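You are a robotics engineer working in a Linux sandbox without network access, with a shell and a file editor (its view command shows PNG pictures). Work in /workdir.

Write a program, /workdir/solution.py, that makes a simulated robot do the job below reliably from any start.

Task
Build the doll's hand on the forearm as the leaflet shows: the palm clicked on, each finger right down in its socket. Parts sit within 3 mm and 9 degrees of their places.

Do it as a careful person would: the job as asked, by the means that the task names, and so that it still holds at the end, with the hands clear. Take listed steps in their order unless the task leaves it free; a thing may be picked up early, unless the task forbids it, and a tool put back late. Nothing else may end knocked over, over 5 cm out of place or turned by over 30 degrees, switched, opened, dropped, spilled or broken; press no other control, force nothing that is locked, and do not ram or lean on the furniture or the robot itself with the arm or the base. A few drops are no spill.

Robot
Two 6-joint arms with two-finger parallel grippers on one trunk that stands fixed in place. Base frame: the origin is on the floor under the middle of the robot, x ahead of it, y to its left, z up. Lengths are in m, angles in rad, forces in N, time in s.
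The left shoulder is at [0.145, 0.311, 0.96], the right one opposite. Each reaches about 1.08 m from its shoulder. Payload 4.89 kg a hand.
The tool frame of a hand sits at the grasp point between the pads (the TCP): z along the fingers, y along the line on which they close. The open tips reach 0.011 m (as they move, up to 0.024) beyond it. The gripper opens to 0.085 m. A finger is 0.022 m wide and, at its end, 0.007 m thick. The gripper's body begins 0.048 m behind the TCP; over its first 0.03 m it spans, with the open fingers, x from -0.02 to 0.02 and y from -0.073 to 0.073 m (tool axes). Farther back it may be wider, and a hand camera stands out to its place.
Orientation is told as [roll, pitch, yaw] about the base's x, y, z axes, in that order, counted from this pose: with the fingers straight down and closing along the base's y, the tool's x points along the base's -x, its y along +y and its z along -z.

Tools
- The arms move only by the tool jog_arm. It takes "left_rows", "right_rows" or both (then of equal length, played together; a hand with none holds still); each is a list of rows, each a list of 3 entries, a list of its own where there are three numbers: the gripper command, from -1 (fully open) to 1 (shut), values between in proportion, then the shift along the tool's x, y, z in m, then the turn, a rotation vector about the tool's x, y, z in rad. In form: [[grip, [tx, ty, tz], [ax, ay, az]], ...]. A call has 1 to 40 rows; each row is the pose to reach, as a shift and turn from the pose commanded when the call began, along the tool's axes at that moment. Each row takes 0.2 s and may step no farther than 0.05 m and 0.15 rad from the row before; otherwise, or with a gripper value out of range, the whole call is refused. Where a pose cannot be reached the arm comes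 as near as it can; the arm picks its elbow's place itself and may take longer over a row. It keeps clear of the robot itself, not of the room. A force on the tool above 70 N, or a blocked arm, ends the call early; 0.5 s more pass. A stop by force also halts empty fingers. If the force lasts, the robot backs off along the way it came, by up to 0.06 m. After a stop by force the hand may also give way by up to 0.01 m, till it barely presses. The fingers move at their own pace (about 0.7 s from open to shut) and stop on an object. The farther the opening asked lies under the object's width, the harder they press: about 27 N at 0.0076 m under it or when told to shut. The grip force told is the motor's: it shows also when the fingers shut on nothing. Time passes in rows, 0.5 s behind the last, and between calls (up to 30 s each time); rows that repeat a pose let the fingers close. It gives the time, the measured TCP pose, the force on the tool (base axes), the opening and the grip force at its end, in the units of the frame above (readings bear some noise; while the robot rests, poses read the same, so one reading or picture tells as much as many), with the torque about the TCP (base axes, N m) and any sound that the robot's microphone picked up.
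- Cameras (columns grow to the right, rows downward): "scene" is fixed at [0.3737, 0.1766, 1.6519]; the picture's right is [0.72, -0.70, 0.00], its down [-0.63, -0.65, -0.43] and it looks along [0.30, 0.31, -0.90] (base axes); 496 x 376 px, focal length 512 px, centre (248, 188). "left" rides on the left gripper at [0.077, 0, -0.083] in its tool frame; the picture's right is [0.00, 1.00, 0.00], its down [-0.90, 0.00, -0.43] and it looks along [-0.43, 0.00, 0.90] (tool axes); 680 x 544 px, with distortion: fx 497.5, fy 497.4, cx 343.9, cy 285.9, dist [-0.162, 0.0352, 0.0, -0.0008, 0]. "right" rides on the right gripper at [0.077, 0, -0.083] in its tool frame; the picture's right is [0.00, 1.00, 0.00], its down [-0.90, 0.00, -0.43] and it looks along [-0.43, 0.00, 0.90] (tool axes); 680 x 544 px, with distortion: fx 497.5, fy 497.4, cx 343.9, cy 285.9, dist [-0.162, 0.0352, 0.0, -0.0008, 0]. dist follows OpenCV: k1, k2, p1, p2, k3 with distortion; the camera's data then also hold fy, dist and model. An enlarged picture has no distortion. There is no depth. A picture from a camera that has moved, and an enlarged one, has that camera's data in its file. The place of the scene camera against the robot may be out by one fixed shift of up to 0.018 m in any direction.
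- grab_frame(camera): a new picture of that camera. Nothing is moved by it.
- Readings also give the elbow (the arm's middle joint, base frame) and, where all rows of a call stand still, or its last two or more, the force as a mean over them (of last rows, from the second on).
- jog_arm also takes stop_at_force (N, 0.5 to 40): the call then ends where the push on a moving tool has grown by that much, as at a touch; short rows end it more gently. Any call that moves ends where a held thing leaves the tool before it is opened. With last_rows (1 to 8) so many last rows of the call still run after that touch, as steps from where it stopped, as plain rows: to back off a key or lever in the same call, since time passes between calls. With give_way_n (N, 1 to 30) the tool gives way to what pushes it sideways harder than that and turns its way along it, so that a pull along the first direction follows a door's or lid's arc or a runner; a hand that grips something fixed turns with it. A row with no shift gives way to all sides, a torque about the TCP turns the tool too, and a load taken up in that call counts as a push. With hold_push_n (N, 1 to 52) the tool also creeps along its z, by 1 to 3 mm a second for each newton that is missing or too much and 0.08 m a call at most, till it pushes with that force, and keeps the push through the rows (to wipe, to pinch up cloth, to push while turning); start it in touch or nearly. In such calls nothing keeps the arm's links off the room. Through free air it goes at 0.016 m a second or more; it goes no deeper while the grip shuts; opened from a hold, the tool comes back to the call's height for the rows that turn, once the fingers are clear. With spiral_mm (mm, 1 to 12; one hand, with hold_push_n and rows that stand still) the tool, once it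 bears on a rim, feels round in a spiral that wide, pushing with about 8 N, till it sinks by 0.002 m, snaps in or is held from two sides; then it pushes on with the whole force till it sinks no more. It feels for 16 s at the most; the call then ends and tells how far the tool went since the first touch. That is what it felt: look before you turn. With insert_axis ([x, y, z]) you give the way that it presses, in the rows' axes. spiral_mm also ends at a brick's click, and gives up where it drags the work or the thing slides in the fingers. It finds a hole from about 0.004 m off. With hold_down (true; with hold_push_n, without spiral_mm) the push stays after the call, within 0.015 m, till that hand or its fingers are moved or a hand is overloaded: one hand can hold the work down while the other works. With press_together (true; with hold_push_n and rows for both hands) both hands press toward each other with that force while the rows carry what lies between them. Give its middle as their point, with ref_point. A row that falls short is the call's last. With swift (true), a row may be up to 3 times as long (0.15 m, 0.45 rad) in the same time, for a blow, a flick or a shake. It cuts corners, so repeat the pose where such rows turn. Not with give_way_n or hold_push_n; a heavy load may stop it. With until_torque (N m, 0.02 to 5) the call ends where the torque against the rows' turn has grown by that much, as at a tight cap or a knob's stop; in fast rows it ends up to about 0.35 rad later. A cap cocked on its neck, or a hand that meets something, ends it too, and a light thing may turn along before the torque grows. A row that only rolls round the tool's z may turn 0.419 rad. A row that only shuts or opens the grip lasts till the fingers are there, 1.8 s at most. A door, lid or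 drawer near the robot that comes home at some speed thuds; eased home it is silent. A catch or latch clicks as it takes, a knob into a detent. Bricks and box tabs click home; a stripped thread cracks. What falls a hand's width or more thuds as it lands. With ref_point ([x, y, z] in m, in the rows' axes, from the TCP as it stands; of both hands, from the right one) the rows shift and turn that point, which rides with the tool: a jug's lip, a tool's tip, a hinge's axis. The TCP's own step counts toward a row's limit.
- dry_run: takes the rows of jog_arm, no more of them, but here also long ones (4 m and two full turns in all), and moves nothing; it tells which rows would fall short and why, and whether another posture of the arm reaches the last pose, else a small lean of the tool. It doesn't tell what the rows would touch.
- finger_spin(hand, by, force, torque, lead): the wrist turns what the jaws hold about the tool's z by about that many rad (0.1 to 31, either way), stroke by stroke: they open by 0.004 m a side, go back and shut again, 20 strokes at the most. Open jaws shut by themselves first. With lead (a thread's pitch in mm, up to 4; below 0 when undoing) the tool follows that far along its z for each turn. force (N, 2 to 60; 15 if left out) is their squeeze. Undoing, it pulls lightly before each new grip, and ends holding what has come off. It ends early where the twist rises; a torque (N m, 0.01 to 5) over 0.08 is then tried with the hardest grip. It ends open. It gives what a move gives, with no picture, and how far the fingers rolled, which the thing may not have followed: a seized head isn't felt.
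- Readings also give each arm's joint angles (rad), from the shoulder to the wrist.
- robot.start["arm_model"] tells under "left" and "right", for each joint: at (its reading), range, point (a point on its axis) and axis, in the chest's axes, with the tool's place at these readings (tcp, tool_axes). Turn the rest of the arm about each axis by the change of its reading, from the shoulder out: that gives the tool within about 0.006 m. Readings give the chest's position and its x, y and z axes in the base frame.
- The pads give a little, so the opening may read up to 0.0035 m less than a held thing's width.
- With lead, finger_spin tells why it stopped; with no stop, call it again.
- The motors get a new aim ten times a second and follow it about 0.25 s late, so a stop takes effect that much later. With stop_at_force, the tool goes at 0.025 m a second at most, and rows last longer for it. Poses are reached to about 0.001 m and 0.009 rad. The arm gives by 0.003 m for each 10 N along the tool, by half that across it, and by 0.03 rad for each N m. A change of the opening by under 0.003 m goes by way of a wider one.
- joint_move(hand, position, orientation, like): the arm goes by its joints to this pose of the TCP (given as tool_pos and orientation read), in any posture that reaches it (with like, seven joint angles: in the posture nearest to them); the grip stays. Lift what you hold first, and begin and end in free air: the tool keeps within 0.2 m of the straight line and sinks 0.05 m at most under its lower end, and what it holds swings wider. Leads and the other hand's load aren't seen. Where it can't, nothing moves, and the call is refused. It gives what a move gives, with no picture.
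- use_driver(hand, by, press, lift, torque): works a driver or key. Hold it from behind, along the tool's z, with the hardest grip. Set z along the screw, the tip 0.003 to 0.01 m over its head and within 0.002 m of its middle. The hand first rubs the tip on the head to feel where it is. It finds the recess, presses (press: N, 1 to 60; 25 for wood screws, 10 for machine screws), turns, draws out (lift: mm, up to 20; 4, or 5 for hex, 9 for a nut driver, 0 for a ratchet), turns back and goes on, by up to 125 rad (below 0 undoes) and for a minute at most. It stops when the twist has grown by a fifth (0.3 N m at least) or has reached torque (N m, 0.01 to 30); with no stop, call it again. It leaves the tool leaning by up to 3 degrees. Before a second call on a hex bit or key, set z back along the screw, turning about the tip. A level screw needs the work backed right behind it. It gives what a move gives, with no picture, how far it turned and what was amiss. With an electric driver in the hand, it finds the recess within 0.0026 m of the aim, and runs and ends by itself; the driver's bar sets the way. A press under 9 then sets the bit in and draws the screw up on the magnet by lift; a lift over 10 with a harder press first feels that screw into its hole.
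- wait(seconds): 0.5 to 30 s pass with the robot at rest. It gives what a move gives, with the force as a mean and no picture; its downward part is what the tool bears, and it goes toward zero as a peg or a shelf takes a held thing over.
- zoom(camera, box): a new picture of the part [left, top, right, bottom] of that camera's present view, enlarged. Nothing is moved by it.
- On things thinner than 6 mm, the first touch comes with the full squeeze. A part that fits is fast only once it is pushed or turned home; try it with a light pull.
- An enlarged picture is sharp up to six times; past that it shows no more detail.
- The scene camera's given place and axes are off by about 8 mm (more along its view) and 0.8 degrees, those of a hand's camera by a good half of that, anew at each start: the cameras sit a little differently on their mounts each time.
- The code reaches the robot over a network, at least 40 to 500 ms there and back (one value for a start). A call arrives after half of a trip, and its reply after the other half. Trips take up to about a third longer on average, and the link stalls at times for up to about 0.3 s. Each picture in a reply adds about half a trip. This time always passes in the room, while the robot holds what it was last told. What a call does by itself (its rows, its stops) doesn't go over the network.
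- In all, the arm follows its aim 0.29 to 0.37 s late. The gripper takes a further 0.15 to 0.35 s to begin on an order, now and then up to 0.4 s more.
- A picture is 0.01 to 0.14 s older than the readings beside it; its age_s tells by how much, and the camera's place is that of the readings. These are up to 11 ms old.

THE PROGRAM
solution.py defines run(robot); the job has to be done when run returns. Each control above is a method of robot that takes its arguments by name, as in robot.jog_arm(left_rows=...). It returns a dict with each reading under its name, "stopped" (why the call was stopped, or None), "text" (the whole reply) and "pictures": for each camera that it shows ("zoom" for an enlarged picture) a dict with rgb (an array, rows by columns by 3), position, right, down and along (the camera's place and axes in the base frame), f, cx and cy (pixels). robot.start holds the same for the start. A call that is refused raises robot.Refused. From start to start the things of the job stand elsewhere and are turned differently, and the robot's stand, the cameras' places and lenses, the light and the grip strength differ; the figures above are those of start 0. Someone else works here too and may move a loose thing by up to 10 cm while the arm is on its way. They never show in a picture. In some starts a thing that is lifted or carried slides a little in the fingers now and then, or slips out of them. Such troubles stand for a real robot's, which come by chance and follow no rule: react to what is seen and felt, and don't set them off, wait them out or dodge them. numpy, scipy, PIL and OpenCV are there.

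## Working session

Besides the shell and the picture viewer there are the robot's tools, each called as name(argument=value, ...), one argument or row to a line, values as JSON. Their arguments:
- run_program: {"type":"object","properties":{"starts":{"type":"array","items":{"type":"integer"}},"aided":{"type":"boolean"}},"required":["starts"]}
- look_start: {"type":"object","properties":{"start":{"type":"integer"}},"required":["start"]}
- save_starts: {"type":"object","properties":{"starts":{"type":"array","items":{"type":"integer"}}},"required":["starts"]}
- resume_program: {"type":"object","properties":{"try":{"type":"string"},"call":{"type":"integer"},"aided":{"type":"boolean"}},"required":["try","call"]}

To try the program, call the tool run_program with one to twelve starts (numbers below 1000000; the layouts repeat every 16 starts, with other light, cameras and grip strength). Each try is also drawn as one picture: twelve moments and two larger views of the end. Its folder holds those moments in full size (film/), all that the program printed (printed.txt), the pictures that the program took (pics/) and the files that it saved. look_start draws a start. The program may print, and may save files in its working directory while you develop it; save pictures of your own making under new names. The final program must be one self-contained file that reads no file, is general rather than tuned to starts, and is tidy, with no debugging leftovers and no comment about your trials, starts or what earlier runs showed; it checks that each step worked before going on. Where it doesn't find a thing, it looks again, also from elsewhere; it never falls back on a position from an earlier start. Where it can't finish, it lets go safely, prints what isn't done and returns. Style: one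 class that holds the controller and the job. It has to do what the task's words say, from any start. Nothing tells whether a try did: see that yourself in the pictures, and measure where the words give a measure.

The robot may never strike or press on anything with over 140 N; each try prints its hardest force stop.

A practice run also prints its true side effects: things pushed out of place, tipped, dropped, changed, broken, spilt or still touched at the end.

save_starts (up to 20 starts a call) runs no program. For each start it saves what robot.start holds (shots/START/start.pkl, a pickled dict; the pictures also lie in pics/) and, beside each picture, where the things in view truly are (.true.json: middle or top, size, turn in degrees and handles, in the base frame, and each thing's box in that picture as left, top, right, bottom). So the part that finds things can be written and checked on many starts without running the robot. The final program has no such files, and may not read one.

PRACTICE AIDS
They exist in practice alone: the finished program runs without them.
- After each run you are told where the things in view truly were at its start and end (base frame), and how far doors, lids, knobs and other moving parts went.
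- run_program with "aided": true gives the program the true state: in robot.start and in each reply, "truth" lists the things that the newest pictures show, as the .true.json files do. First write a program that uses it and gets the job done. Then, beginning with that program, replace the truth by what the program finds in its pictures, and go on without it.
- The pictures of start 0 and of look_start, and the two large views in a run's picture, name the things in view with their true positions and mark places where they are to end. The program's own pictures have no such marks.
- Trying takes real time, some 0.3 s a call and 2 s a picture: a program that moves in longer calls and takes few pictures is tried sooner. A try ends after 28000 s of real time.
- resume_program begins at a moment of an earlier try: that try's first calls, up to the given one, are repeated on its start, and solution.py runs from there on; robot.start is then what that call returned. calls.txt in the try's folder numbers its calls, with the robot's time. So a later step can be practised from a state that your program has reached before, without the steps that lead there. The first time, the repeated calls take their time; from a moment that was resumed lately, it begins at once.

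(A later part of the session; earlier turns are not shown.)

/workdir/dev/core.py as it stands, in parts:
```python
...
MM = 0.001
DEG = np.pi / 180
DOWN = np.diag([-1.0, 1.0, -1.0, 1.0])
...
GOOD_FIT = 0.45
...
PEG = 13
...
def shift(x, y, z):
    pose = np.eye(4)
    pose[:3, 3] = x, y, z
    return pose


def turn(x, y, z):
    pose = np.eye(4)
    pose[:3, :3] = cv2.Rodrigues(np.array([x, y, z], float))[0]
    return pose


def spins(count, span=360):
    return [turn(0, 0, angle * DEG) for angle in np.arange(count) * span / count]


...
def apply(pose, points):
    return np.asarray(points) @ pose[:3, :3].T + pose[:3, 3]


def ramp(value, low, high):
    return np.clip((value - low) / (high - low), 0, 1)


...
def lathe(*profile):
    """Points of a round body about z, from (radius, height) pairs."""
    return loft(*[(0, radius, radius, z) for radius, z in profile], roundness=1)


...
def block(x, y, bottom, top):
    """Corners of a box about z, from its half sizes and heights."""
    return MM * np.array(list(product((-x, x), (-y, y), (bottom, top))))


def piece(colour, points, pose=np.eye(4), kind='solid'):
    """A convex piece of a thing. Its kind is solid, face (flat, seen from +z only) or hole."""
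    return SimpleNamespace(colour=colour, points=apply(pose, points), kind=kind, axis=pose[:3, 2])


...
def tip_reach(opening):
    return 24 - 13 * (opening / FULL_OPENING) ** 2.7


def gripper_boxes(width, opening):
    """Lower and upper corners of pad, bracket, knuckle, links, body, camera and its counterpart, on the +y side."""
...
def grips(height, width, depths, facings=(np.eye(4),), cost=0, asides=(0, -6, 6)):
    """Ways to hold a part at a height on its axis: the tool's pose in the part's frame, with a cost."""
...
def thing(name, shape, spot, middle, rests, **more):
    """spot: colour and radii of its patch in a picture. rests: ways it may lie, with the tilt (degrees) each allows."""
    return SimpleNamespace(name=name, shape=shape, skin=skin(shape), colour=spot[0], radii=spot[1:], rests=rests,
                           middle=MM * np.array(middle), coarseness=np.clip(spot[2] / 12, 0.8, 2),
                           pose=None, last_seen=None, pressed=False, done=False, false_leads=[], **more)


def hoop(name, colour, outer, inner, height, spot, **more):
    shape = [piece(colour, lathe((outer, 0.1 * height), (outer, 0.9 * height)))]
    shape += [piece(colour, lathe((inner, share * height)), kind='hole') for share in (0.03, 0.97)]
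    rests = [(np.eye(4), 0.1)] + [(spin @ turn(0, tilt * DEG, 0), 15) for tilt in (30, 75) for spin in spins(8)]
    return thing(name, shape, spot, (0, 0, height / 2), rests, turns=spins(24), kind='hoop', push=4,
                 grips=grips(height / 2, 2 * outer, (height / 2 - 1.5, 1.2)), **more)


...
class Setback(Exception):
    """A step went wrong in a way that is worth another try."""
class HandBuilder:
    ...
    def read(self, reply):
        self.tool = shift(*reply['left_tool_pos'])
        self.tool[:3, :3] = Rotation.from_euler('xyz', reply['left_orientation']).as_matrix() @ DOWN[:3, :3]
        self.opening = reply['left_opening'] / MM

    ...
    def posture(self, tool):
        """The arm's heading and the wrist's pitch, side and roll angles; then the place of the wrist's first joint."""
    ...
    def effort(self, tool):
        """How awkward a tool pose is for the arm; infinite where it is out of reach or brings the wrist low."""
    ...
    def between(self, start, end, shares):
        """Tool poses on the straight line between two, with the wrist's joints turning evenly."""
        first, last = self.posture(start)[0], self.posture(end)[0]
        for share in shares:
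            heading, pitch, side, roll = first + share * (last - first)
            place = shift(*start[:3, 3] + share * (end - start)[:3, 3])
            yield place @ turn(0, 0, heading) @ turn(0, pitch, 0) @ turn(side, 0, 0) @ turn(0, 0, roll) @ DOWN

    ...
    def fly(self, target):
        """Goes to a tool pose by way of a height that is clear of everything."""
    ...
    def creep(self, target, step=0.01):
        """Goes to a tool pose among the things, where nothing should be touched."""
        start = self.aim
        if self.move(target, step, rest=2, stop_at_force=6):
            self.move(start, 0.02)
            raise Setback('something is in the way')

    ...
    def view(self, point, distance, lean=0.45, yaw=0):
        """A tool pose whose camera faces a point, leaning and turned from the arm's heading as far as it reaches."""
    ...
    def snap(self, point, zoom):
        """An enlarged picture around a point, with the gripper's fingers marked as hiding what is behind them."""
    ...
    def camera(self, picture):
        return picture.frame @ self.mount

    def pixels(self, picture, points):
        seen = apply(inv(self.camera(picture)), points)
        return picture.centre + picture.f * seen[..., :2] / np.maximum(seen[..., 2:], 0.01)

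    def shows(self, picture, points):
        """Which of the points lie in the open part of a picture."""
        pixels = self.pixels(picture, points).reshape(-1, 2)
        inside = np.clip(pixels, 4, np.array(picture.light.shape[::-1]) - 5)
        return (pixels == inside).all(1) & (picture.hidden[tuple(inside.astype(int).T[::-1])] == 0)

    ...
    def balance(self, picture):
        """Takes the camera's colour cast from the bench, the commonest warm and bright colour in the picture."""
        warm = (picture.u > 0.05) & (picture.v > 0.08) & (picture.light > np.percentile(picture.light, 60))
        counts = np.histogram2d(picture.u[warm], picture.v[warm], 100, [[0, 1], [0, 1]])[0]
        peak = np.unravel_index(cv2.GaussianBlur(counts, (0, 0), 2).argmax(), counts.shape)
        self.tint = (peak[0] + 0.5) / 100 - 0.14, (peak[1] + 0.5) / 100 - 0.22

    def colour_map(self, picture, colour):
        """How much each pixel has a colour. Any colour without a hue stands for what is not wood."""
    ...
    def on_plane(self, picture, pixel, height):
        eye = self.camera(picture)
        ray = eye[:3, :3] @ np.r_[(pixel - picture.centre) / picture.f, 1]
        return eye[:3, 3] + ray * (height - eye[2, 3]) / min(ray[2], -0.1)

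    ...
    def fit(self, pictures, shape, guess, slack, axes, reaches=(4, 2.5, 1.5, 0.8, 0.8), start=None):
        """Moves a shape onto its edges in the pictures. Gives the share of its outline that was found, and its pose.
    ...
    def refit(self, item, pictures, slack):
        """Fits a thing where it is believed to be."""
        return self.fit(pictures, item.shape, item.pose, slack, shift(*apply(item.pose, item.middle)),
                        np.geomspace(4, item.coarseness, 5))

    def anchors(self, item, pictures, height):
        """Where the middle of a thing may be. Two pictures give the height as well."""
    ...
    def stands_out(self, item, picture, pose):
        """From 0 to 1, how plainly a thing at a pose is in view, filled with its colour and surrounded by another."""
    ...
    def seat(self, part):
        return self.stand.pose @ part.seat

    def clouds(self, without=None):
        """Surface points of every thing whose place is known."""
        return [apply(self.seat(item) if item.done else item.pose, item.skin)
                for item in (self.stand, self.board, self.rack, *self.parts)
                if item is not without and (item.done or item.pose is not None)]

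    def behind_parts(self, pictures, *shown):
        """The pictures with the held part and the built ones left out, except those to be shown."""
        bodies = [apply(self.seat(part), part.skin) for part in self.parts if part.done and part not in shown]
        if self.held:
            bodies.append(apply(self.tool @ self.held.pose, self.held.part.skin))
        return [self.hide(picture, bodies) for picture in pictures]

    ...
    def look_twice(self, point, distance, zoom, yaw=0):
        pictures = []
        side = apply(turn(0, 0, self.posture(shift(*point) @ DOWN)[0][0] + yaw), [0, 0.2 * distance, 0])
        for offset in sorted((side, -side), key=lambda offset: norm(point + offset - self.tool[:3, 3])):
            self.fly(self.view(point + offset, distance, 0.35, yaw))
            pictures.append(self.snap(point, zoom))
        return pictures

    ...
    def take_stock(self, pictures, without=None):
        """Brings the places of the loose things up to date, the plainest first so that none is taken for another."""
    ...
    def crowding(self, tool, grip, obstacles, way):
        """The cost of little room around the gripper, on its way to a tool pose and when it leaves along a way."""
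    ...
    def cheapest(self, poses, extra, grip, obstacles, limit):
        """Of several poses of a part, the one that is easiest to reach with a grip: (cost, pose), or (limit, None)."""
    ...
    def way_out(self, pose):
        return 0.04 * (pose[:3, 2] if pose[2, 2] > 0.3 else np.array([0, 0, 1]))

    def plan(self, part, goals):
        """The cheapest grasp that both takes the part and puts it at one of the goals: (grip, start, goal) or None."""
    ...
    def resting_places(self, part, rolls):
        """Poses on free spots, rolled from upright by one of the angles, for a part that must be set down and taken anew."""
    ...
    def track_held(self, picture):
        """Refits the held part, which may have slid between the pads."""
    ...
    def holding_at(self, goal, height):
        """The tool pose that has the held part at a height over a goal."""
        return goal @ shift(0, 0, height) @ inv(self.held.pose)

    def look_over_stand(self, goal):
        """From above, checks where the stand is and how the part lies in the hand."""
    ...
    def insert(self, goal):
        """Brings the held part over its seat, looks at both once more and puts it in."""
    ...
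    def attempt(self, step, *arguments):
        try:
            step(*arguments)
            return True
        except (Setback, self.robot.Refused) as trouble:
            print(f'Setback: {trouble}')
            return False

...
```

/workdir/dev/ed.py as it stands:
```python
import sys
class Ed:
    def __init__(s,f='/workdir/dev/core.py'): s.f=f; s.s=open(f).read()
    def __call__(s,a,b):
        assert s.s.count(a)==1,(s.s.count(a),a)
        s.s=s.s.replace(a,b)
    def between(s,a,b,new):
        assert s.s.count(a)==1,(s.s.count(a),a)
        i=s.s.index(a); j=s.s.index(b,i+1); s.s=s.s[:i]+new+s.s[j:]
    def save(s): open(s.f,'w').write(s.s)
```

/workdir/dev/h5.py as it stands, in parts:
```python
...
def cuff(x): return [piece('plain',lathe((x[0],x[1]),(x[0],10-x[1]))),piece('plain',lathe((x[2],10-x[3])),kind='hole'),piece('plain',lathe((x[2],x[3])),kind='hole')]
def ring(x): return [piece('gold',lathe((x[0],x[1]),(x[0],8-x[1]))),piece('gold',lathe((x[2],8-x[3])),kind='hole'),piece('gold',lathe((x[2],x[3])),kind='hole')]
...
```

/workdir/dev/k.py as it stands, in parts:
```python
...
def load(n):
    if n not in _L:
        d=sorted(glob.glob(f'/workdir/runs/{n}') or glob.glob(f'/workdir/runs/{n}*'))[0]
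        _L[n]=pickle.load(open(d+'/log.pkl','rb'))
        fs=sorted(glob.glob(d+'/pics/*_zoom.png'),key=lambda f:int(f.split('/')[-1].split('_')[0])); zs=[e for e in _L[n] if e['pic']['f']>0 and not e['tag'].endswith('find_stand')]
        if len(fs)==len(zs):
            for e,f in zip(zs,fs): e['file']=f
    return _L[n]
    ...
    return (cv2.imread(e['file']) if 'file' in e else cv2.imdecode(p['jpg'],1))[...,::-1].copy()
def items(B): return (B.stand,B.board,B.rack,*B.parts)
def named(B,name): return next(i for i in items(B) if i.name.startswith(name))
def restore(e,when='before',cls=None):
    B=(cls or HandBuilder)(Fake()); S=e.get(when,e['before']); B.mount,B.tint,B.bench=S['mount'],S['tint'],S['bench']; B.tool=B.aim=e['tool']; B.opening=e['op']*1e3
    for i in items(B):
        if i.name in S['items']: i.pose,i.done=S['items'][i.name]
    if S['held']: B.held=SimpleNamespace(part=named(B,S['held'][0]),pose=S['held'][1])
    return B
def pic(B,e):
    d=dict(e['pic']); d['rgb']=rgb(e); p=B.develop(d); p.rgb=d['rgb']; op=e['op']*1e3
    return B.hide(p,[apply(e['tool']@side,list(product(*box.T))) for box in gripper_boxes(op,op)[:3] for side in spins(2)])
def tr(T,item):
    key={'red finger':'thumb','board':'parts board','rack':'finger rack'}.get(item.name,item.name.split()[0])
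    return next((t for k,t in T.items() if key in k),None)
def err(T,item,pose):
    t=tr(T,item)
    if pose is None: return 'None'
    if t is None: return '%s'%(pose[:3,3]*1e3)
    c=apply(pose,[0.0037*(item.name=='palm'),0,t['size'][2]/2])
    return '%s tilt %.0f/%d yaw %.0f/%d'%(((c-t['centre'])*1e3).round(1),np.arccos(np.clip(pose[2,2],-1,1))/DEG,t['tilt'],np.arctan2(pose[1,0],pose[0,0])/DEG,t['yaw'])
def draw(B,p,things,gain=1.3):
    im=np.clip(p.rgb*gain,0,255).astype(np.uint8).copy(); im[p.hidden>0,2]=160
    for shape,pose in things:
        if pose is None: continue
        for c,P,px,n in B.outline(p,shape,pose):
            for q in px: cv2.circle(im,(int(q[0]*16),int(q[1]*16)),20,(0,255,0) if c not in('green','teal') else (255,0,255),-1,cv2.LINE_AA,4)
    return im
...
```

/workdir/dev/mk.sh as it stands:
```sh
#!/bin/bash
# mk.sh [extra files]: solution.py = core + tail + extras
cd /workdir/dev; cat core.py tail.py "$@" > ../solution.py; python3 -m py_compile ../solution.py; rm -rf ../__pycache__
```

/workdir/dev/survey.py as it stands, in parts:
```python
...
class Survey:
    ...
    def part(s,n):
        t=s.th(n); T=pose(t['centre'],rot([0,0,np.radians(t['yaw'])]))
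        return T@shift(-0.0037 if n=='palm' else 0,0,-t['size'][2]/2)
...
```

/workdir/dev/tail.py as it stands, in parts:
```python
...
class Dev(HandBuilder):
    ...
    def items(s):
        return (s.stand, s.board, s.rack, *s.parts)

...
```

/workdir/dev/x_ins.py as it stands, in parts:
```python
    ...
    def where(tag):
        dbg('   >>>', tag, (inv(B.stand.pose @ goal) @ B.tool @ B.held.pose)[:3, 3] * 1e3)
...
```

```bash
cd /workdir/dev; cp core.py core_018.py; cat > /tmp/e.py <<'E'
import sys; sys.path.insert(0,'/workdir/dev')
from ed import Ed
e=Ed()
e.between("def grips(height","def thing(",'''def grips(height, width, depths, facings=(np.eye(4),), cost=0, leans=range(-90, 91, 15), off_centre=True):
    """Ways to hold a part at a height on its axis: the tool's pose in the part's frame, with a cost."""
    holds = [(0, depth) for depth in depths] + off_centre * [*product((-6, 6), depths), (-8.5, 2.3), (8.5, 2.3)]
    ways = []
    for facing, lean, (aside, depth), gap in product(facings, leans, holds, (5, 2.5)):
        pose = shift(0, 0, height * MM) @ facing @ turn(0, lean * DEG, 0) @ DOWN
        pose = pose @ shift(aside * MM, 0, (depth - tip_reach(width)) * MM)
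        ways.append(SimpleNamespace(pose=pose, width=width, opening=width + 2 * gap,
                                    boxes=gripper_boxes(width, width + 2 * gap),
                                    cost=cost + abs(lean) / 20 + abs(aside) / 8 + 2 * (depths[0] / depth) ** 0.5 + 5 / gap))
    return ways


def tilted(*tilts):
    """Rests at the given tilts in all directions, each with leeway in degrees."""
    return [(spin @ turn(0, tilt * DEG, 0), leeway) for tilt, count, leeway in tilts for spin in spins(count)]


''')
e("""                           pose=None, last_seen=None, pressed=False, done=False, false_leads=[], **more)""",
  """                           pose=None, last_seen=None, pressed=False, done=False, false_leads=[], **more)""")
e("""    rests = [(np.eye(4), 0.1)] + [(spin @ turn(0, tilt * DEG, 0), 15) for tilt in (30, 75) for spin in spins(8)]
""","""    rests = tilted((0, 1, 0.1), (30, 8, 15), (75, 8, 15))
""")
e("(height / 2 - 1.5, 1.2)), **more)","(height / 2 - 1.5, 1.2, 0.3)), **more)")
e("""    rests = [(np.eye(4), 2)] + [(spin @ turn(0, np.pi / 2, 0), 10) for spin in spins(20)]
""","""    rests = tilted((0, 1, 2), (25, 8, 15), (55, 14, 15), (90, 20, 15), (125, 14, 15), (155, 8, 15))
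    ways = grips(length - 8, 2 * r, (7, 3, 1.5))
    for height in (length / 2 + 4, PEG + 5):
        ways += grips(height, 2 * r, (7, 3, 1.5), cost=3, leans=[lean for lean in range(-165, 166, 15) if abs(lean) > 30])
""")
e("grips=grips(length - 8, 2 * r, (7, 3, 1.5)), push=9","grips=ways, push=9")
e("across, cost, asides=[0])","across, cost, off_centre=False)")
e.between("        flat = [(spin, 0.2)","        self.cuff = hoop(",'''        flat = [(spin, 0.2) for spin in spins(6, 180)]
        tang = block(4.7, 1.7, 0, 12)
        self.stand = thing('stand', [piece('teal', lathe((16.2, 25), (17, 65), (16, 73.6))),
                                     piece('plain', block(44.4, 34.5, 0, 25)),
                                     piece('grey', lathe((11.35, 73.6), (11.35, 88.8), (9.7, 92))),
                                     piece('gold', block(4.7, 1.7, 92, 106.2))], ('teal', 0, 20, 30), (0, 0, 52), flat)
        self.board = thing('board', [piece('board', block(42, 80, 0, 8))], ('board', 0, 70, 90), (0, 0, 8), flat)
        self.tang = thing('tang', [piece('gold', tang)], ('gold', 0, 7.5, 10), (0, 0, 6), flat)
        self.rack = thing('rack', [piece('board', block(40, 65, 0, 20))], ('board', 0, 60, 80), (0, 0, 20), flat)
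''')
e("        tang = block(4.7, 1.7, 0, 12)\n","")
e("[piece('gold', tang)]","[piece('gold', block(4.7, 1.7, 0, 12))]")
e("for item in (self.stand, self.board, self.rack, *self.parts)\n","for item in (self.stand, self.board, self.tang, self.rack, *self.parts)\n")
e.between("    def hide(self, picture","    def balance(",'''    def cover(self, picture, bodies):
        """The pixels that convex bodies take up."""
        covered = np.zeros(picture.light.shape, np.uint8)
        for body in bodies:
            cv2.fillConvexPoly(covered, cv2.convexHull(self.pixels(picture, body).round().astype(np.int32)), 1)
        return covered > 0

    def hide(self, picture, bodies):
        """A copy of the picture in which convex bodies are left out of all fits."""
        picture = copy(picture)
        picture.hidden = picture.hidden | self.cover(picture, bodies)
        return picture

''')
e("hidden=np.zeros(logs.shape[:2], np.uint8)","hidden=np.zeros(logs.shape[:2], bool)")
e("(picture.hidden[tuple(inside.astype(int).T[::-1])] == 0)","~picture.hidden[tuple(inside.astype(int).T[::-1])]")
e("self.colour_map(picture, item.colour) * (1 - picture.hidden), warp","self.colour_map(picture, item.colour) * ~picture.hidden, warp")
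e.between("    def stands_out(","    # What is where",'''    def stands_out(self, item, picture, pose):
        """From 0 to 1, how plainly a thing at a pose is in view, filled with its colour and surrounded by another."""
        own = [p for p in item.shape if p.colour == item.colour]
        filled = self.cover(picture, [apply(pose, p.points) for p in own if p.kind == 'solid'])
        if item in (self.cuff, self.ring):
            filled &= ~np.logical_and(*(self.cover(picture, [apply(pose, p.points)]) for p in own if p.kind == 'hole'))
        band = int(0.25 * np.sqrt(filled.sum())) + 3
        around = cv2.blur(filled * np.uint8(255), (band, band)) > 0
        colour, free = self.colour_map(picture, item.colour), ~picture.hidden
        inside, outside = (colour[where & free].sum() / (1 + (where & free).sum()) for where in (filled, around & ~filled))
        return ramp(inside - outside, 0.1, 0.45) * ramp(self.shows(picture, apply(pose, item.skin)).mean(), 0.3, 0.7)

    def match(self, item, pictures, anchor, rests):
        """Tries every way in which a thing may lie at a place. Gives the best score and its pose."""
        reaches = np.geomspace(max(4, item.radii[1] / 2), item.coarseness, 7)
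        slab = item.colour == 'board'
        height_slack = 0.3 if slab else (8 if item is self.stand else 3) * len(pictures) ** 2
        trials = []
        for rest, tilt in rests:
            middle = anchor
            if len(pictures) == 1 and not slab:
                height = self.bench + 5 * MM + (item.middle - item.skin) @ rest[2, :3]
                middle = self.on_plane(pictures[0], self.pixels(pictures[0], anchor), height.max())
            guess = shift(*middle - apply(rest, item.middle)) @ rest
            problem = pictures, item.shape, guess, (30, 30, height_slack, tilt, tilt, 30), shift(*middle)
            trials.append((*self.fit(*problem, reaches[:3]), problem, 0.04 * (tilt < 5)))
        best = 0, None
        for _, start, problem, bonus in sorted(trials, key=lambda trial: -trial[0] - trial[3])[:5]:
            quality, pose = self.fit(*problem, reaches[2:], start)
            if not bonus and quality > 0.7 * max(best[0], GOOD_FIT):
                tips = [problem[4] @ spin @ turn(0.3, 0, 0) @ inv(problem[4] @ spin) @ pose for spin in spins(4)]
                quality, pose = max([(quality, pose)] + [self.fit(*problem, reaches[3:], tip) for tip in tips], key=first)
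            if quality + bonus > best[0]:
                score = (quality + bonus) * max(self.stands_out(item, picture, pose) for picture in pictures)
                best = max(best, (score, pose), key=first)
        return best

    def worth_a_look(self, item, place):
        """Whether a place is near the stand, not in the air, and has not been searched for the thing in vain."""
        away, height = norm((place - self.stand.pose[:3, 3])[:2]), place[2] - self.bench
        return (away < 0.4 and -0.01 < height and (height < 0.07 or away < 0.08)
                and all(norm((place - lead)[:2]) > 0.025 for lead in item.false_leads))

    def detect(self, item, pictures, near=None, least=GOOD_FIT):
        """Tries a thing on each likely patch. Gives the best pose, or None. Ring and tang must beat each other."""
        rests = item.rests + ([(self.seat(item), 10)] if near is not None else [])
        rival = {'ring': self.tang, 'tang': self.ring}.get(item.name)
        best = least, None
        for anchor in self.anchors(item, pictures[:1] if item.colour == 'board' else pictures, self.bench + item.middle[2]):
            if item is self.stand or self.worth_a_look(item, anchor) and (near is None or norm(anchor - near) < 0.06):
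                score, pose = self.match(item, pictures, anchor, rests)
                if score > best[0] and not (rival and self.match(rival, pictures, anchor, rival.rests)[0] > score):
                    best = score, pose
        return best[1]

    def settled(self, part, pose):
        """A round part's pose with its y level; squared up, and laid on the bench or a slab, if it nearly is so."""
        heading, tilt = np.arctan2(pose[1, 2], pose[0, 2]), np.arccos(np.clip(pose[2, 2], -1, 1))
        if part.kind == 'hoop' and tilt > np.pi / 2:
            heading, tilt = heading + np.pi, np.pi - tilt
        square = np.round(tilt / (np.pi / 2)) * np.pi / 2
        rest = turn(0, 0, heading) @ turn(0, square if abs(tilt - square) < (12 if part.kind == 'hoop' else 3.5) * DEG else tilt, 0)
        pose = shift(*apply(pose, part.middle) - apply(rest, part.middle)) @ rest
        gap = min(self.bench + MM * np.array([0, 8, 20, 25]) - apply(pose, part.skin)[:, 2].min(), key=abs)
        return shift(0, 0, gap) @ pose if abs(gap) < 3 * MM and (part.kind == 'hoop' or tilt > 0.3) else pose

''')
e("self.detect(self.stand, pictures, height_slack=8)","self.detect(self.stand, pictures)")
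e("""    def track_stand(self, pictures""",'''    def beside_stand(self, picture):
        """The picture without the stand's own plain and brass surfaces, which could be taken for a part."""
        base, *bodies = [p.points for p in self.stand.shape[1:]] + [block(19, 0.5, 5, 19) + [0, -35 * MM, 0]]
        bodies += self.cuff.done * [apply(self.cuff.seat, self.cuff.skin)]
        picture = self.hide(picture, [apply(self.stand.pose, body) for body in bodies])
        base, plain = self.cover(picture, [apply(self.stand.pose, base)]), self.colour_map(picture, 'plain')
        if (base & (plain > 0.5)).any():
            paler = ramp(picture.light - np.percentile(picture.light[base & (plain > 0.5)], 40), 0.2, 0.45)
            picture.maps = {**picture.maps, 'plain': np.where(base, plain * paler, plain).astype(np.float32)}
        return picture

    def clear_sight(self, tool, point, without=None):
        """From 0 to 1, how well the camera sees past the known things to a point."""
        ray = (tool @ self.camera_on_tool)[:3, 3] - point
        offsets = np.vstack([point + [0, 1, 0.1]] + self.clouds(without)) - point
        offsets = offsets[offsets[:, 2] > 5 * MM]
        along = offsets @ ray / norm(ray)
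        return min((norm(offsets - np.outer(along, ray / norm(ray)), axis=1) / (0.012 + 0.1 * np.abs(along))).min(), 1)

    def track_stand(self, pictures''')
e.between("    def look_twice(","    def places(",'''    def look_twice(self, point, distance, zoom, part=None):
        """Two pictures of a point from a little apart, from where the least is in the way."""
        heading, pairs = self.posture(shift(*point) @ DOWN)[0][0], []
        for lean, yaw in product((0.35, 0.05, -0.2), (0, -1.3, 1.3)):
            side = apply(turn(0, 0, heading + yaw), [0, 0.2 * distance, 0])
            pairs.append([self.view(point + offset, distance, lean, yaw) for offset in (side, -side)])
        pair = max(pairs, key=lambda pair: round(5 * min(self.clear_sight(tool, point, part) for tool in pair)))
        pictures = []
        for tool in sorted(pair, key=lambda tool: norm((tool - self.tool)[:3, 3])):
            self.fly(tool)
            pictures.append(self.snap(point, zoom))
        return pictures

''')
e.between("    def take_stock(","    # Planning",'''    def take_stock(self, pictures, without=None):
        """Brings the places of the loose things up to date, the plainest first so that none is taken for another."""
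        known = [without] if without and without.pose is not None else []
        pictures = self.behind_parts(pictures)
        for item in (*self.fingers, self.board, self.rack, self.cuff, self.palm, self.tang, self.ring):
            slab = item.colour == 'board'
            if not item.done and item is not without:
                bodies = [apply(other.pose, p.points) for other in known + slab * [self.stand] for p in other.shape
                          if slab or p.colour != 'board']
                views = [self.hide(self.beside_stand(picture), bodies) for picture in pictures]
                if item.pose is not None and np.mean([self.shows(p, apply(item.pose, item.skin)) for p in views]) > 0.6:
                    slack = (5, 5, 0.1, 0.1, 0.1, 3) if slab else (5, 5, len(views) ** 2, 2, 2, 5)
                    quality, pose = self.refit(item, views, slack)
                    item.pose = pose if quality > 0.8 * GOOD_FIT else None
                if item.pose is None:
                    item.pose = self.detect(item, views)
                if item.pose is not None:
                    known.append(item)

    def inspect(self, part, point):
        """Takes a close look at a place from two sides and tells whether the part is there."""
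        pictures = self.look_twice(point, 0.28, 2.5, part)
        part.pose = self.detect(part, [self.beside_stand(picture) for picture in pictures], near=point)
        self.take_stock(pictures, without=part)
        if part.pose is None:
            part.false_leads.append(point)
            return False
        if part is not self.palm:
            part.pose = self.settled(part, part.pose)
        part.last_seen = apply(part.pose, part.middle)
        return True

    def locate(self, part):
        """Finds a part: where it was last seen, else on sweeps of the bench from several sides."""
        if part.pose is not None and self.inspect(part, apply(part.pose, part.middle)):
            return
        likely = part.last_seen
        if likely is None:
            likely = apply(self.stand.pose, [-0.12 if part.kind == 'finger' else 0.14, 0.04, 0])
        for lean, yaw, least in ((0.35, 0, 0.4), (0, 0, 0.3), (0.35, -1.3, 0.2), (0.35, 1.3, 0.2)):
            for place in self.places(likely, 0.17, 0.4):
                self.fly(self.view(place, 0.38, lean, yaw))
                picture = self.snap(place, 1.4)
                self.take_stock([picture])
                for _ in range(4):
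                    if part.pose is None:
                        part.pose = self.detect(part, self.behind_parts([self.beside_stand(picture)]), least=least)
                    if part.pose is None:
                        break
                    if self.inspect(part, apply(part.pose, part.middle)):
                        return
            part.false_leads = []
        raise LookupError(f'the {part.name} is nowhere to be seen')

''')
e.between("    def crowding(","    def cheapest(",'''    def crowding(self, tool, grip, obstacles, way):
        """The cost of little room around the gripper, on its way to a tool pose and when it leaves along a way."""
        corners = np.array([corner for box in grip.boxes for corner in product(*box.T)])
        room = 2 * MM + 4 * (min(apply(tool, corners * [1, side, 1])[:, 2].min() for side in (1, -1)) - self.bench)
        back, out = tool @ shift(0, 0, -0.04), shift(*way / 2) @ tool
        obstacles = obstacles[norm(obstacles - back[:3, 3], axis=1) < 0.2]
        for pose in (tool, shift(*way) @ tool, *(shift(0, 0, up) @ low for up in (0, 0.035, 0.07, 0.1, 0.13) for low in (out, back))):
            if room < MM:
                return np.inf
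            points = apply(inv(pose), obstacles[obstacles[:, 2] > pose[2, 3] - 0.11])
            points[:, 1] = np.abs(points[:, 1])
            outside = np.maximum(grip.boxes[:, :1] - points, (points - grip.boxes[:, 1:]) * [1, 1, 4] + [0, 0, 2 * MM])
            room = outside.max(2).min(initial=room)
        return 8 * ramp(room, 6 * MM, 0) ** 2 if room >= MM else np.inf

''')
e("""        (_, pitch, side, roll), (out, up) = self.posture(tool)
        stretch""","""        if tool[2, 2] > 0.15:
            return np.inf
        (_, pitch, side, roll), (out, up) = self.posture(tool)
        stretch""")
e.between("    def resting_places(","    # Handling a part",'''    def resting_places(self, part, rolls):
        """Poses on free spots, rolled from upright by one of the angles, for a part that must be set down and taken anew."""
        spots = [np.r_[apply(part.pose, part.middle)[:2], self.bench]]
        for slab, places in ((self.board, (-45, -15, 15, 45)), (self.rack, (-30, 0, 30))):
            if slab.pose is not None:
                spots += [apply(slab.pose, slab.middle + [0, y * MM, 0]) for y in places]
        obstacles = np.vstack(self.clouds(part))
        free = [spot for spot in spots if norm((obstacles[obstacles[:, 2] > spot[2] + 3 * MM] - spot)[:, :2], axis=1).min() > 0.035]
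        rests = [spin @ turn(roll * DEG, 0, 0) for roll in rolls for spin in spins(12)]
        if part.kind == 'finger':
            rests = [rest for rest in rests if rest[:2, 2] @ (self.shoulder - self.stand.pose[:3, 3])[:2] > 0]
        bodies = [apply(rest, part.skin) for rest in rests]
        return [shift(*spot - np.r_[body[:, :2].mean(0), body[:, 2].min()]) @ rest for spot in free for rest, body in zip(rests, bodies)]

''')
e.between("        quality, pose = self.refit(part, [self.snap(apply(part.pose, part.middle), 3)]","        tool = start @ grip.pose\n",'''        middle = apply(part.pose, part.middle)
        quality, pose = self.refit(part, [self.beside_stand(self.snap(middle, 3))], (1.5, 1.5, 0.2, 0.2, 0.2, 2))
        if quality > 0.3 and norm(apply(pose, part.middle) - middle) < 4 * MM:
            start, part.pose = pose @ inv(part.pose) @ start, pose
        elif self.clear_sight(self.tool, middle, part) > 0.5:
            raise Setback(f'the {part.name} is not where it was')
''')
e.between("        for _ in range(3):\n            self.creep(self.holding_at(self.stand.pose @ goal, part.entry + 7","            self.creep(self.holding_at(self.stand.pose @ goal, part.entry + 3 * MM))",'''        for attempt in range(3):
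            self.creep(self.holding_at(self.stand.pose @ goal, part.entry + 7 * MM))
            picture = self.snap(apply(self.tool @ self.held.pose, part.middle / 2), 2.2)
            self.track_held(picture)
            in_view = self.shows(picture, apply(self.stand.pose @ goal, [(0, y, 0) for y in (-0.012, 0.012)])).any()
            if not self.track_stand([picture], 2) and (in_view or attempt):
                self.look_over_stand(goal)
                self.fly(self.holding_at(self.stand.pose @ goal, part.entry + 0.045))
''')
e("""            if not self.attempt(self.build, part):""","""            if tries[part.name] % 4 == 0 and part.pose is not None:
                part.false_leads, part.pose = [apply(part.pose, part.middle)], None
            if not self.attempt(self.build, part):""")
e("tries[part.name] > 7","tries[part.name] > 11")
e.save()
e=Ed('/workdir/dev/tail.py')
e("return (s.stand, s.board, s.rack, *s.parts)","return (s.stand, s.board, s.tang, s.rack, *s.parts)")
e("i.pose, i.done = S['items'][i.name]","i.pose, i.done = S['items'].get(i.name, (None, False))")
e.save()
E
python3 /tmp/e.py; sed -i 's/(B.stand,B.board,B.rack,\*B.parts)/(B.stand,B.board,B.tang,B.rack,*B.parts)/; s/im\[p.hidden>0,2\]/im[p.hidden,2]/' k.py; sed -i 's/        if item in (self.cuff, self.ring):/        if item is self.cuff or item is self.ring:/' core.py; grep -n ' in (self\.\| in self\.parts\| not in' core.py | head -20; ./mk.sh
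```

```text
302:        for pose in (self.aim, target):
401:        if colour not in picture.maps:
493:                          for image in (self.colour_map(picture, colour), picture.light))
496:            if colour not in HUES:
589:        """Whether a place is near the stand, not in the air, and has not been searched for the thing in vain."""
625:                for item in (self.stand, self.board, self.tang, self.rack, *self.parts)
630:        bodies = [apply(self.seat(part), part.skin) for part in self.parts if part.done and part not in shown]
661:                             for guess in (self.stand.pose, *guesses) for reach in (2.5, 2 * slack)), key=first)
1026:        for part in self.parts:
1027:            if part is latest or part.done and part not in (self.cuff, self.palm):
1086:        tries = {part.name: 0 for part in self.parts}
1087:        while part := next((part for part in self.parts if not part.done), None):
1103:            print(f'Stopped: {trouble}. Not done:', ', '.join(part.name for part in self.parts if not part.done))
```

```bash
cd /workdir/dev; cat > /tmp/a.py <<'E'
import sys; sys.path.insert(0,'/workdir/dev')
from k import *
def say(B,r): return r and f'cost {r[0].cost:.1f} op {r[0].opening} in part {r[0].pose[:3, 3] * 1e3} z {r[0].pose[:3, 2].round(2).tolist()} take {(B.posture(r[1] @ r[0].pose)[0] / DEG).round()} put {(B.posture(r[2] @ r[0].pose)[0] / DEG).round()}'
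for run,idx,name in [('018_start4',(52,),'purple'),('018_start4',(53,54),'purple'),('018_start11',(52,),'purple'),('018_start11',(53,),'purple'),('018_start11',(52,54),'purple'),('018_start8',(-2,-1),'yellow'),('018_start7',(55,56),'ring'),('018_start6',(10,11),'cuff')]:
    L=load(run)
    if idx[0]<0: idx=[i for i,e in enumerate(L) if e['tag'].endswith('look_twice')][-2:]
    e=L[idx[-1]]; B=restore(e,'after'); it=named(B,name); ps=[B.beside_stand(pic(B,L[i])) for i in idx]
    t0=time.time(); pose=B.detect(it,ps); print(run,idx,err(e['T'],it,pose),'%.1fs'%(time.time()-t0))
    if len(idx)==2 and pose is not None:
        it.pose=B.settled(it,pose); print('    settled',err(e['T'],it,it.pose))
        t0=time.time(); r=B.plan(it,[B.seat(it)@s for s in it.turns]); print('    direct',say(B,r),'%.1fs'%(time.time()-t0))
        t0=time.time(); r=B.plan(it,B.resting_places(it,[90,-90] if it.kind=='finger' else [0])); print('    rest',say(B,r),'%.1fs'%(time.time()-t0))
for st in (4,5,6,7,8,9,10,11,12,13,14,15):
    L=load(f'018_start{st}'); out=[]
    for i,e in enumerate(L[:70]):
        if not e['tag'].endswith(('locate','look_twice')): continue
        two=e['tag'].endswith('look_twice')
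        if two and not (L[i-1]['tag'].endswith('look_twice') and 'after' in e) or 'find_stand' in e['tag']: continue
        B=restore(e,'after'); ps=[pic(B,x) for x in (L[i-1:i+1] if two else [e])]
        t=tr(e['T'],B.ring); b=tr(e['T'],B.board); pl=tr(e['T'],B.palm)
        if not t or not b: continue
        tang=apply(shift(*b['centre'])@turn(0,0,b['yaw']*DEG),[0,0.058,0.004])
        for nm,pt in (('R',np.array(t['centre'])),('t',tang)):
            if all(B.shows(p,[pt]).all() for p in ps) and (nm=='R' or norm((pt-pl['centre'])[:2])>0.03):
                A=[a for a in B.anchors(B.ring,ps,B.bench+0.004) if norm((a-pt)[:2])<0.012]
                if A: out.append(f"{nm}{len(ps)}:{B.match(B.ring,ps,A[0],B.ring.rests)[0]:.2f}/{B.match(B.tang,ps,A[0],B.tang.rests)[0]:.2f}")
    print(st,' '.join(sorted(out)))
E
python3 /tmp/a.py
```

```text
Traceback (most recent call last):
  File "/tmp/a.py", line 7, in <module>
    e=L[idx[-1]]; B=restore(e,'after'); it=named(B,name); ps=[B.beside_stand(pic(B,L[i])) for i in idx]
                                                              ~~~~~~~~~~~~~~^^^^^^^^^^^^^
  File "/workdir/dev/core.py", line 638, in beside_stand
    bodies += self.cuff.done * [apply(self.cuff.seat, self.cuff.skin)]
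              ~~~~~~~~~~~~~~~^~~~~~~~~~~~~~~~~~~~~~~~~~~~~~~~~~~~~~~~~
TypeError: can't multiply sequence by non-int of type 'numpy.bool'
```

```bash
cd /workdir/dev; python3 - <<'E'
from ed import Ed
e=Ed()
e("""        bodies += self.cuff.done * [apply(self.cuff.seat, self.cuff.skin)]
""","""        if self.cuff.done:
            bodies.append(apply(self.cuff.seat, self.cuff.skin))
""")
e.save()
E
python3 /tmp/a.py
```

```text
018_start4 (52,) [ -4.2 -15.7   7.7] tilt 22/137 yaw 161/-63 0.3s
018_start4 (53, 54) [-0.3 -0.1 -0.3] tilt 138/137 yaw 106/-63 0.6s
    settled [-0.3 -0.1 -0.2] tilt 138/137 yaw 108/-63
    direct None 24.1s
    rest None 23.7s
018_start11 (52,) None 0.4s
018_start11 (53,) None 0.3s
018_start11 (52, 54) [ 1.3 -0.  -0.2] tilt 132/131 yaw -138/25 0.6s
    settled [ 1.3 -0.   0.6] tilt 132/131 yaw -149/25
    direct None 14.2s
    rest None 14.3s
018_start8 [72, 73] [-0.6  0.3  0.1] tilt 91/90 yaw 75/116 0.6s
    settled [-0.6  0.3  0.6] tilt 90/90 yaw -153/116
    direct cost 8.6 op 18 in part [23.02  0.   50.48] z [-0.87, 0.0, -0.5] take [ 19. -30.   4.   7.] put [-14.  17.  59. -70.] 2.5s
    rest None 3.7s
018_start7 (55, 56) [ 0.7 -0.3 -2.1] tilt 38/41 yaw 151/14 0.7s
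    settled [ 0.7 -0.3 -0.6] tilt 38/41 yaw 169/14
    direct cost 4.1 op 23.6 in part [ 8.5   0.   25.61] z [0.0, 0.0, -1.0] take [ 14. -35. -15.  -5.] put [10. -0.  0. 71.] 2.4s
    rest cost 4.1 op 23.6 in part [ 8.5   0.   25.61] z [0.0, 0.0, -1.0] take [ 14. -35. -15.  -5.] put [26.  0. -0. 34.] 1.0s
018_start6 (10, 11) [ 0.5  0.2 -0.6] tilt 23/24 yaw -60/114 0.8s
    settled [0.5 0.2 1. ] tilt 23/24 yaw -100/114
    direct cost 4.5 op 48 in part [ 8.5   0.   25.22] z [0.0, 0.0, -1.0] take [-19.   4.  23. -81.] put [8. 0. 0. 3.] 2.4s
    rest cost 4.5 op 48 in part [ 8.5   0.   25.22] z [0.0, 0.0, -1.0] take [-19.   4.  23. -81.] put [-3.  0. -0.  3.] 2.4s
4 R1:0.87/0.18 R1:0.88/0.25 R1:0.93/0.57 R2:0.78/0.33 t1:0.34/0.97 t1:0.68/0.91 t1:0.74/0.99 t1:0.78/0.97 t1:0.90/0.95
5 R1:0.91/0.36 R2:0.70/0.21 R2:0.79/0.27 t1:0.84/0.98 t2:0.65/0.79
6 R1:0.84/0.17 R1:0.88/0.21 R2:0.62/0.21 R2:0.64/0.25 R2:0.67/0.22 R2:0.71/0.25 R2:0.76/0.29 R2:0.79/0.23 R2:0.80/0.23 t1:0.77/0.95 t2:0.43/0.74 t2:0.44/0.66 t2:0.46/0.70 t2:0.46/0.77
7 R1:0.92/0.60 R2:0.77/0.37 R2:0.79/0.34
8 R1:0.84/0.33 R1:0.84/0.44 R2:0.78/0.28 t1:0.73/0.98
9 R1:0.90/0.50 R2:0.76/0.21 t1:0.70/0.95 t2:0.60/0.90
10 R2:0.77/0.26 t1:0.54/0.96 t2:0.55/0.84 t2:0.56/0.96 t2:0.56/0.98 t2:0.57/0.99 t2:0.59/0.98
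11 R1:0.65/0.26 t1:0.42/0.96 t1:0.73/0.97 t1:0.82/0.95 t1:0.83/0.98
12 R1:0.78/0.48 R2:0.61/0.29
13 R1:0.89/0.21 R2:0.77/0.20 R2:0.85/0.27 t1:0.81/0.98 t2:0.59/0.97
14 R1:0.88/0.20 R2:0.81/0.22 t1:0.43/0.96 t1:0.76/0.97 t2:0.60/0.98
15 R1:0.84/0.33 R1:0.86/0.27 R2:0.72/0.31 R2:0.74/0.34 R2:0.76/0.23 t2:0.55/0.73
```

```bash
cd /workdir/dev; python3 - <<'E'
from ed import Ed
e=Ed()
e.between("    def crowding(","    def cheapest(",'''    def crowding(self, tool, grip, obstacles, way):
        """The cost of little room around the gripper, on its way to a tool pose and when it leaves along a way."""
        room = 2 * MM + 4 * (apply(tool, grip.corners)[:, 2].min() - self.bench)
        back, out = tool @ shift(0, 0, -0.04), shift(*way / 2) @ tool
        for pose in (tool, shift(*way) @ tool, *(shift(0, 0, up) @ low for up in (0, 0.035, 0.07, 0.1, 0.13) for low in (out, back))):
            if room < MM:
                return np.inf
            x, y, z = inv(pose)[:3] @ obstacles
            near = (z < 0.03) & (np.abs(y) < 0.085) & (np.abs(x) < np.where(z > -0.07, 0.03, 0.115))
            points = np.array([x[near], np.abs(y[near]), z[near]])
            low, high = grip.boxes[:, 0, :, None] - points, points - grip.boxes[:, 1, :, None]
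            high[:, 2] = 4 * high[:, 2] + 2 * MM
            room = np.maximum(low, high).max(1).min(initial=room)
        return 8 * ramp(room, 6 * MM, 0) ** 2 if room >= MM else np.inf

''')
e("""        obstacles = np.vstack(self.clouds(part))
        starts =""","""        obstacles = np.vstack(self.clouds(part))
        obstacles = np.vstack([obstacles.T, np.ones(len(obstacles))])
        starts =""")
e("""        ways.append(SimpleNamespace(pose=pose, width=width, opening=width + 2 * gap,
                                    boxes=gripper_boxes(width, width + 2 * gap),
""","""        boxes = gripper_boxes(width, width + 2 * gap)
        ways.append(SimpleNamespace(pose=pose, width=width, opening=width + 2 * gap, boxes=boxes, corners=np.vstack(both_sides(boxes)),
""")
e("def grips(height",'''def both_sides(boxes):
    """The corners of each of the gripper's boxes and of its mirror image."""
    return [box[list(product((0, 1), repeat=3)), (0, 1, 2)] * (1, side, 1) for box in boxes for side in (1, -1)]


def grips(height''')
e("""        points = [np.array(list(product(*box.T))) for box in gripper_boxes(0, self.opening)]
        points = np.vstack(points + [p * [1, -1, 1] for p in points])
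""","""        points = np.vstack(both_sides(gripper_boxes(0, self.opening)))
""")
e("""        boxes = gripper_boxes(self.opening, self.opening)[:3]
        return self.hide(picture, [apply(self.tool @ side, list(product(*box.T))) for box in boxes for side in spins(2)])
""","""        return self.hide(picture, apply(self.tool, both_sides(gripper_boxes(self.opening, self.opening)[:3])))
""")
e("turns=spins(24), kind='hoop', push=4,","turns=spins(24), lies=[[np.eye(4)]], kind='hoop', push=4,")
e("grips=ways, push=9, entry=PEG * MM,","grips=ways, lies=[[turn(0, side * np.pi / 2, 0) for side in (1, -1)]], push=9, entry=PEG * MM,")
e("""grips=ways, push=18, entry=15 * MM,
""","""grips=ways, lies=[[np.eye(4)], [turn(side * np.pi / 2, 0, 0) for side in (1, -1)]], push=18, entry=15 * MM,
""")
e('''    def resting_places(self, part, rolls):
        """Poses on free spots, rolled from upright by one of the angles, for a part that must be set down and taken anew."""''',
'''    def resting_places(self, part, lies):
        """Poses on free spots for a part that must be set down and taken anew; a finger points toward the robot."""''')
e("rests = [spin @ turn(roll * DEG, 0, 0) for roll in rolls for spin in spins(12)]","rests = [spin @ lie for lie in lies for spin in spins(12)]")
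e("""        for rolls in ([0], [90, -90])[part.kind == 'finger':]:
            plan = plan or self.plan(part, self.resting_places(part, rolls))""","""        for lies in part.lies:
            plan = plan or self.plan(part, self.resting_places(part, lies))""")
e("""        band = int(0.25 * np.sqrt(filled.sum())) + 3
""","""        elif pose[:3, 2] @ (self.camera(picture) - pose)[:3, 3] < 0:
            filled &= ~self.cover(picture, [apply(pose, p.points) for p in item.shape if p.kind == 'solid' and p.colour != item.colour])
        band = int(0.25 * np.sqrt(filled.sum())) + 3
""")
e.save()
E
sed -i "s/B.resting_places(it,\[90,-90\] if it.kind=='finger' else \[0\])/B.resting_places(it,it.lies[0])/; /^for st in/,\$d" /tmp/a.py; cp /tmp/a.py k6.py; python3 /tmp/a.py
```

```text
018_start4 (52,) [-2.1 -1.4  6.5] tilt 144/137 yaw 85/-63 0.4s
018_start4 (53, 54) [-0.3 -0.1 -0.3] tilt 138/137 yaw 106/-63 0.6s
    settled [-0.3 -0.1 -0.2] tilt 138/137 yaw 108/-63
    direct None 2.8s
    rest None 2.9s
018_start11 (52,) [-0.8 -1.   6.2] tilt 134/131 yaw -129/25 0.3s
018_start11 (53,) [-2.3 -0.4  6.1] tilt 131/131 yaw -172/25 0.3s
018_start11 (52, 54) [ 1.3 -0.  -0.2] tilt 132/131 yaw -138/25 0.6s
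    settled [ 1.3 -0.   0.6] tilt 132/131 yaw -149/25
    direct None 1.9s
    rest cost 13.8 op 18 in part [-23.14   0.    20.6 ] z [0.97, 0.0, 0.26] take [  9.  12. -36.  33.] put [-18.   5.  14. 108.] 2.0s
018_start8 [72, 73] [-0.6  0.3  0.1] tilt 91/90 yaw 75/116 0.6s
    settled [-0.6  0.3  0.6] tilt 90/90 yaw -153/116
    direct cost 8.6 op 18 in part [23.02  0.   50.48] z [-0.87, 0.0, -0.5] take [ 19. -30.   4.   7.] put [-14.  17.  59. -70.] 1.0s
    rest cost 8.6 op 18 in part [20.98  0.   47.  ] z [-1.0, 0.0, -0.0] take [20.  0.  0.  7.] put [22. -0.  0. 38.] 0.3s
018_start7 (55, 56) [ 0.7 -0.3 -2.1] tilt 38/41 yaw 151/14 0.7s
    settled [ 0.7 -0.3 -0.6] tilt 38/41 yaw 169/14
    direct cost 4.1 op 23.6 in part [ 8.5   0.   25.61] z [0.0, 0.0, -1.0] take [ 14. -35. -15.  -5.] put [10. -0.  0. 71.] 0.5s
    rest cost 4.1 op 23.6 in part [ 8.5   0.   25.61] z [0.0, 0.0, -1.0] take [ 14. -35. -15.  -5.] put [26.  0. -0. 34.] 0.2s
018_start6 (10, 11) [ 0.5  0.2 -0.6] tilt 23/24 yaw -60/114 0.8s
    settled [0.5 0.2 1. ] tilt 23/24 yaw -100/114
    direct cost 4.5 op 48 in part [ 8.5   0.   25.22] z [0.0, 0.0, -1.0] take [-19.   4.  23. -81.] put [8. 0. 0. 3.] 0.4s
    rest cost 4.5 op 48 in part [ 8.5   0.   25.22] z [0.0, 0.0, -1.0] take [-19.   4.  23. -81.] put [-3.  0. -0.  3.] 0.4s
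```

```bash
cd /workdir/dev; python3 - <<'E'
from ed import Ed
e=Ed()
e("lies=[[np.eye(4)]], kind='hoop'","lies=[[np.eye(4)], either_way(0, 30)], kind='hoop'")
e("lies=[[turn(0, side * np.pi / 2, 0) for side in (1, -1)]], push=9","lies=[either_way(0, tilt) for tilt in (90, 120, 60, 145)], push=9")
e("lies=[[np.eye(4)], [turn(side * np.pi / 2, 0, 0) for side in (1, -1)]], push=18","lies=[[np.eye(4)], either_way(90, 0), either_way(120, 0), either_way(55, 0)], push=18")
e("def rotvec(pose)",'''def either_way(about_x, about_y):
    return [turn(side * about_x * DEG, side * about_y * DEG, 0) for side in (1, -1)]


def rotvec(pose)''')
e.save()
E
cat > /tmp/b.py <<'E'
exec(open('/workdir/dev/k6.py').read().split('for run,idx')[0])
L=load('018_start4'); e=L[54]; B=restore(e,'after'); it=named(B,'purple'); it.pose=B.settled(it,B.detect(it,[B.beside_stand(pic(B,L[i])) for i in (53,54)]))
for lies in it.lies:
    t0=time.time(); print(say(B,B.plan(it,B.resting_places(it,lies))),'%.1f'%(time.time()-t0))
E
python3 /tmp/b.py
```

```text
None 2.6
None 2.6
None 2.7
None 2.6
```

```bash
cd /workdir/dev; cat > /tmp/b.py <<'E'
exec(open('/workdir/dev/k6.py').read().split('for run,idx')[0])
L=load('018_start4'); e=L[54]; B=restore(e,'after'); it=named(B,'purple'); it.pose=B.settled(it,B.detect(it,[B.beside_stand(pic(B,L[i])) for i in (53,54)]))
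print(apply(inv(B.stand.pose),apply(it.pose,[[0,0,0],[0,0,.048]]))*1e3)
names=[i.name for i in items(B) if i is not it and (i.done or i.pose is not None)]; C=B.clouds(it); R=[]
ob=np.vstack(C); who=np.concatenate([[n]*len(c) for n,c in zip(names,C)])
for g in it.grips:
    for s in it.turns:
        tool=it.pose@s@g.pose
        if B.effort(tool)==np.inf: continue
        way=B.way_out(it.pose); back,out=tool@shift(0,0,-0.04),shift(*way/2)@tool; worst=(1,)
        if apply(tool,g.corners)[:,2].min()<B.bench or abs(tool[2,1])>0.6: continue
        for k,pose in enumerate((tool,shift(*way)@tool,*(shift(0,0,up)@low for up in (0,0.035,0.07,0.1,0.13) for low in (out,back)))):
            p=apply(inv(pose),ob[::2]); p[:,1]=abs(p[:,1]); o=np.maximum(g.boxes[:,:1]-p,p-g.boxes[:,1:]).max(2); b,j=np.unravel_index(o.argmin(),o.shape)
            worst=min(worst,(o.min(),k,b,who[::2][j]))
            if worst[0]<-0.012: break
        R.append((worst,g.pose[:3,3]*1e3,g.opening,np.round(B.posture(tool)[0]/DEG),(inv(B.stand.pose)@tool)[:3,2]))
R.sort(key=lambda r:-r[0][0]); print(len(R))
for r in R[:10]: print('%.1f'%(r[0][0]*1e3),*r[0][1:],*r[1:])
E
python3 /tmp/b.py
```

```text
[[-73.36 -21.38  36.34]
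 [-52.49   2.99   0.64]]
4301
3.0 0 0 rack [-3.48  0.   -5.02] 13.0 [ 39.  47. -63.  39.] [ 0.62  0.72 -0.31]
2.8 0 0 rack [-11.24   0.    -1.47] 13.0 [ 21.   8. -12. -81.] [ 0.24  0.08 -0.97]
2.8 0 0 rack [-6.04  0.   -4.47] 13.0 [ 21.   8. -12. -82.] [ 0.24  0.08 -0.97]
2.8 0 0 rack [11.24  0.   -1.47] 13.0 [ 21.   8. -12.  99.] [ 0.24  0.08 -0.97]
2.8 0 0 rack [ 6.04  0.   -4.47] 13.0 [ 21.   8. -12.  98.] [ 0.24  0.08 -0.97]
2.8 0 0 rack [-3.48  0.   -5.02] 18 [ 39.  47. -63.  39.] [ 0.62  0.72 -0.31]
2.7 0 0 rack [-11.61   0.    -2.16] 18 [ 26.   8. -26. -86.] [ 0.35  0.31 -0.89]
2.7 0 0 rack [-11.61   0.    -2.16] 13.0 [ 26.   8. -26. -86.] [ 0.35  0.31 -0.89]
2.7 0 0 rack [11.61  0.   -2.16] 18 [ 26.   8. -26.  94.] [ 0.35  0.31 -0.89]
2.7 0 0 rack [11.61  0.   -2.16] 13.0 [ 26.   8. -26.  94.] [ 0.35  0.31 -0.89]
```

```bash
cd /workdir/dev; cat >> /tmp/b.py <<'E'
O=np.vstack([ob.T,np.ones(len(ob))])
print(len(B.resting_places(it,it.lies[3])))
n=0
for g in it.grips:
    c,st=B.cheapest([it.pose@s for s in it.turns],lambda t:0,g,O,np.inf)
    if st is not None:
        n+=1
        if n<6: print(g.pose[:3,3]*1e3,c,[B.cheapest(B.resting_places(it,l),lambda t:0,g,O,np.inf)[0] for l in it.lies])
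print(n)
E
python3 /tmp/b.py | tail -7
```

```text
2.8 0 0 rack [-3.48  0.   -5.02] 18 [ 39.  47. -63.  39.] [ 0.62  0.72 -0.31]
2.7 0 0 rack [-11.61   0.    -2.16] 18 [ 26.   8. -26. -86.] [ 0.35  0.31 -0.89]
2.7 0 0 rack [-11.61   0.    -2.16] 13.0 [ 26.   8. -26. -86.] [ 0.35  0.31 -0.89]
2.7 0 0 rack [11.61  0.   -2.16] 18 [ 26.   8. -26.  94.] [ 0.35  0.31 -0.89]
2.7 0 0 rack [11.61  0.   -2.16] 13.0 [ 26.   8. -26.  94.] [ 0.35  0.31 -0.89]
84
0
```

```bash
cd /workdir/dev; sed -i 's/ob\[::2\]/ob/; s/who\[::2\]/who/' /tmp/b.py; sed -i 's/^n=0/g,s=R[1][-1]; print(B.crowding(it.pose@s@g.pose,g,O,B.way_out(it.pose)), B.effort(shift(0,0,.2)@it.pose@s@g.pose)); n=0/; s/(inv(B.stand.pose)@tool)\[:3,2\]))/(inv(B.stand.pose)@tool)[:3,2],(g,s)))/; s/\*r\[1:\])/*r[1:-1])/' /tmp/b.py; python3 /tmp/b.py | tail -12
```

```text
0.6 0 0 rack [-13.82   0.    -0.74] 18 [  26.    0.  -28. -112.] [ 0.25  0.39 -0.89]
0.2 0 0 rack [-3.48  0.   -5.02] 18 [ 39.  47. -63.  39.] [ 0.62  0.72 -0.31]
0.2 0 0 rack [-3.48  0.   -5.02] 13.0 [ 39.  47. -63.  39.] [ 0.62  0.72 -0.31]
0.1 0 5 pink finger [18.2   0.    3.48] 13.0 [ 20.   0. -12.  88.] [ 0.13  0.16 -0.98]
0.1 0 0 rack [ 2.6   0.   -5.14] 13.0 [ 35.  29. -51.  42.] [ 0.59  0.59 -0.55]
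-0.0 0 0 rack [-11.61   0.    -2.16] 13.0 [ 26.   4. -27. -99.] [ 0.29  0.34 -0.89]
-0.1 0 0 rack [-13.82   0.    -0.74] 18 [ 26.   4. -27. -99.] [ 0.29  0.34 -0.89]
-0.1 0 0 rack [-13.82   0.    -0.74] 13.0 [ 26.   4. -27. -99.] [ 0.29  0.34 -0.89]
-0.2 0 0 stand [18.2   0.    3.48] 18 [ 20.   0. -12.  88.] [ 0.13  0.16 -0.98]
84
inf 1.3046799696266482
0
```

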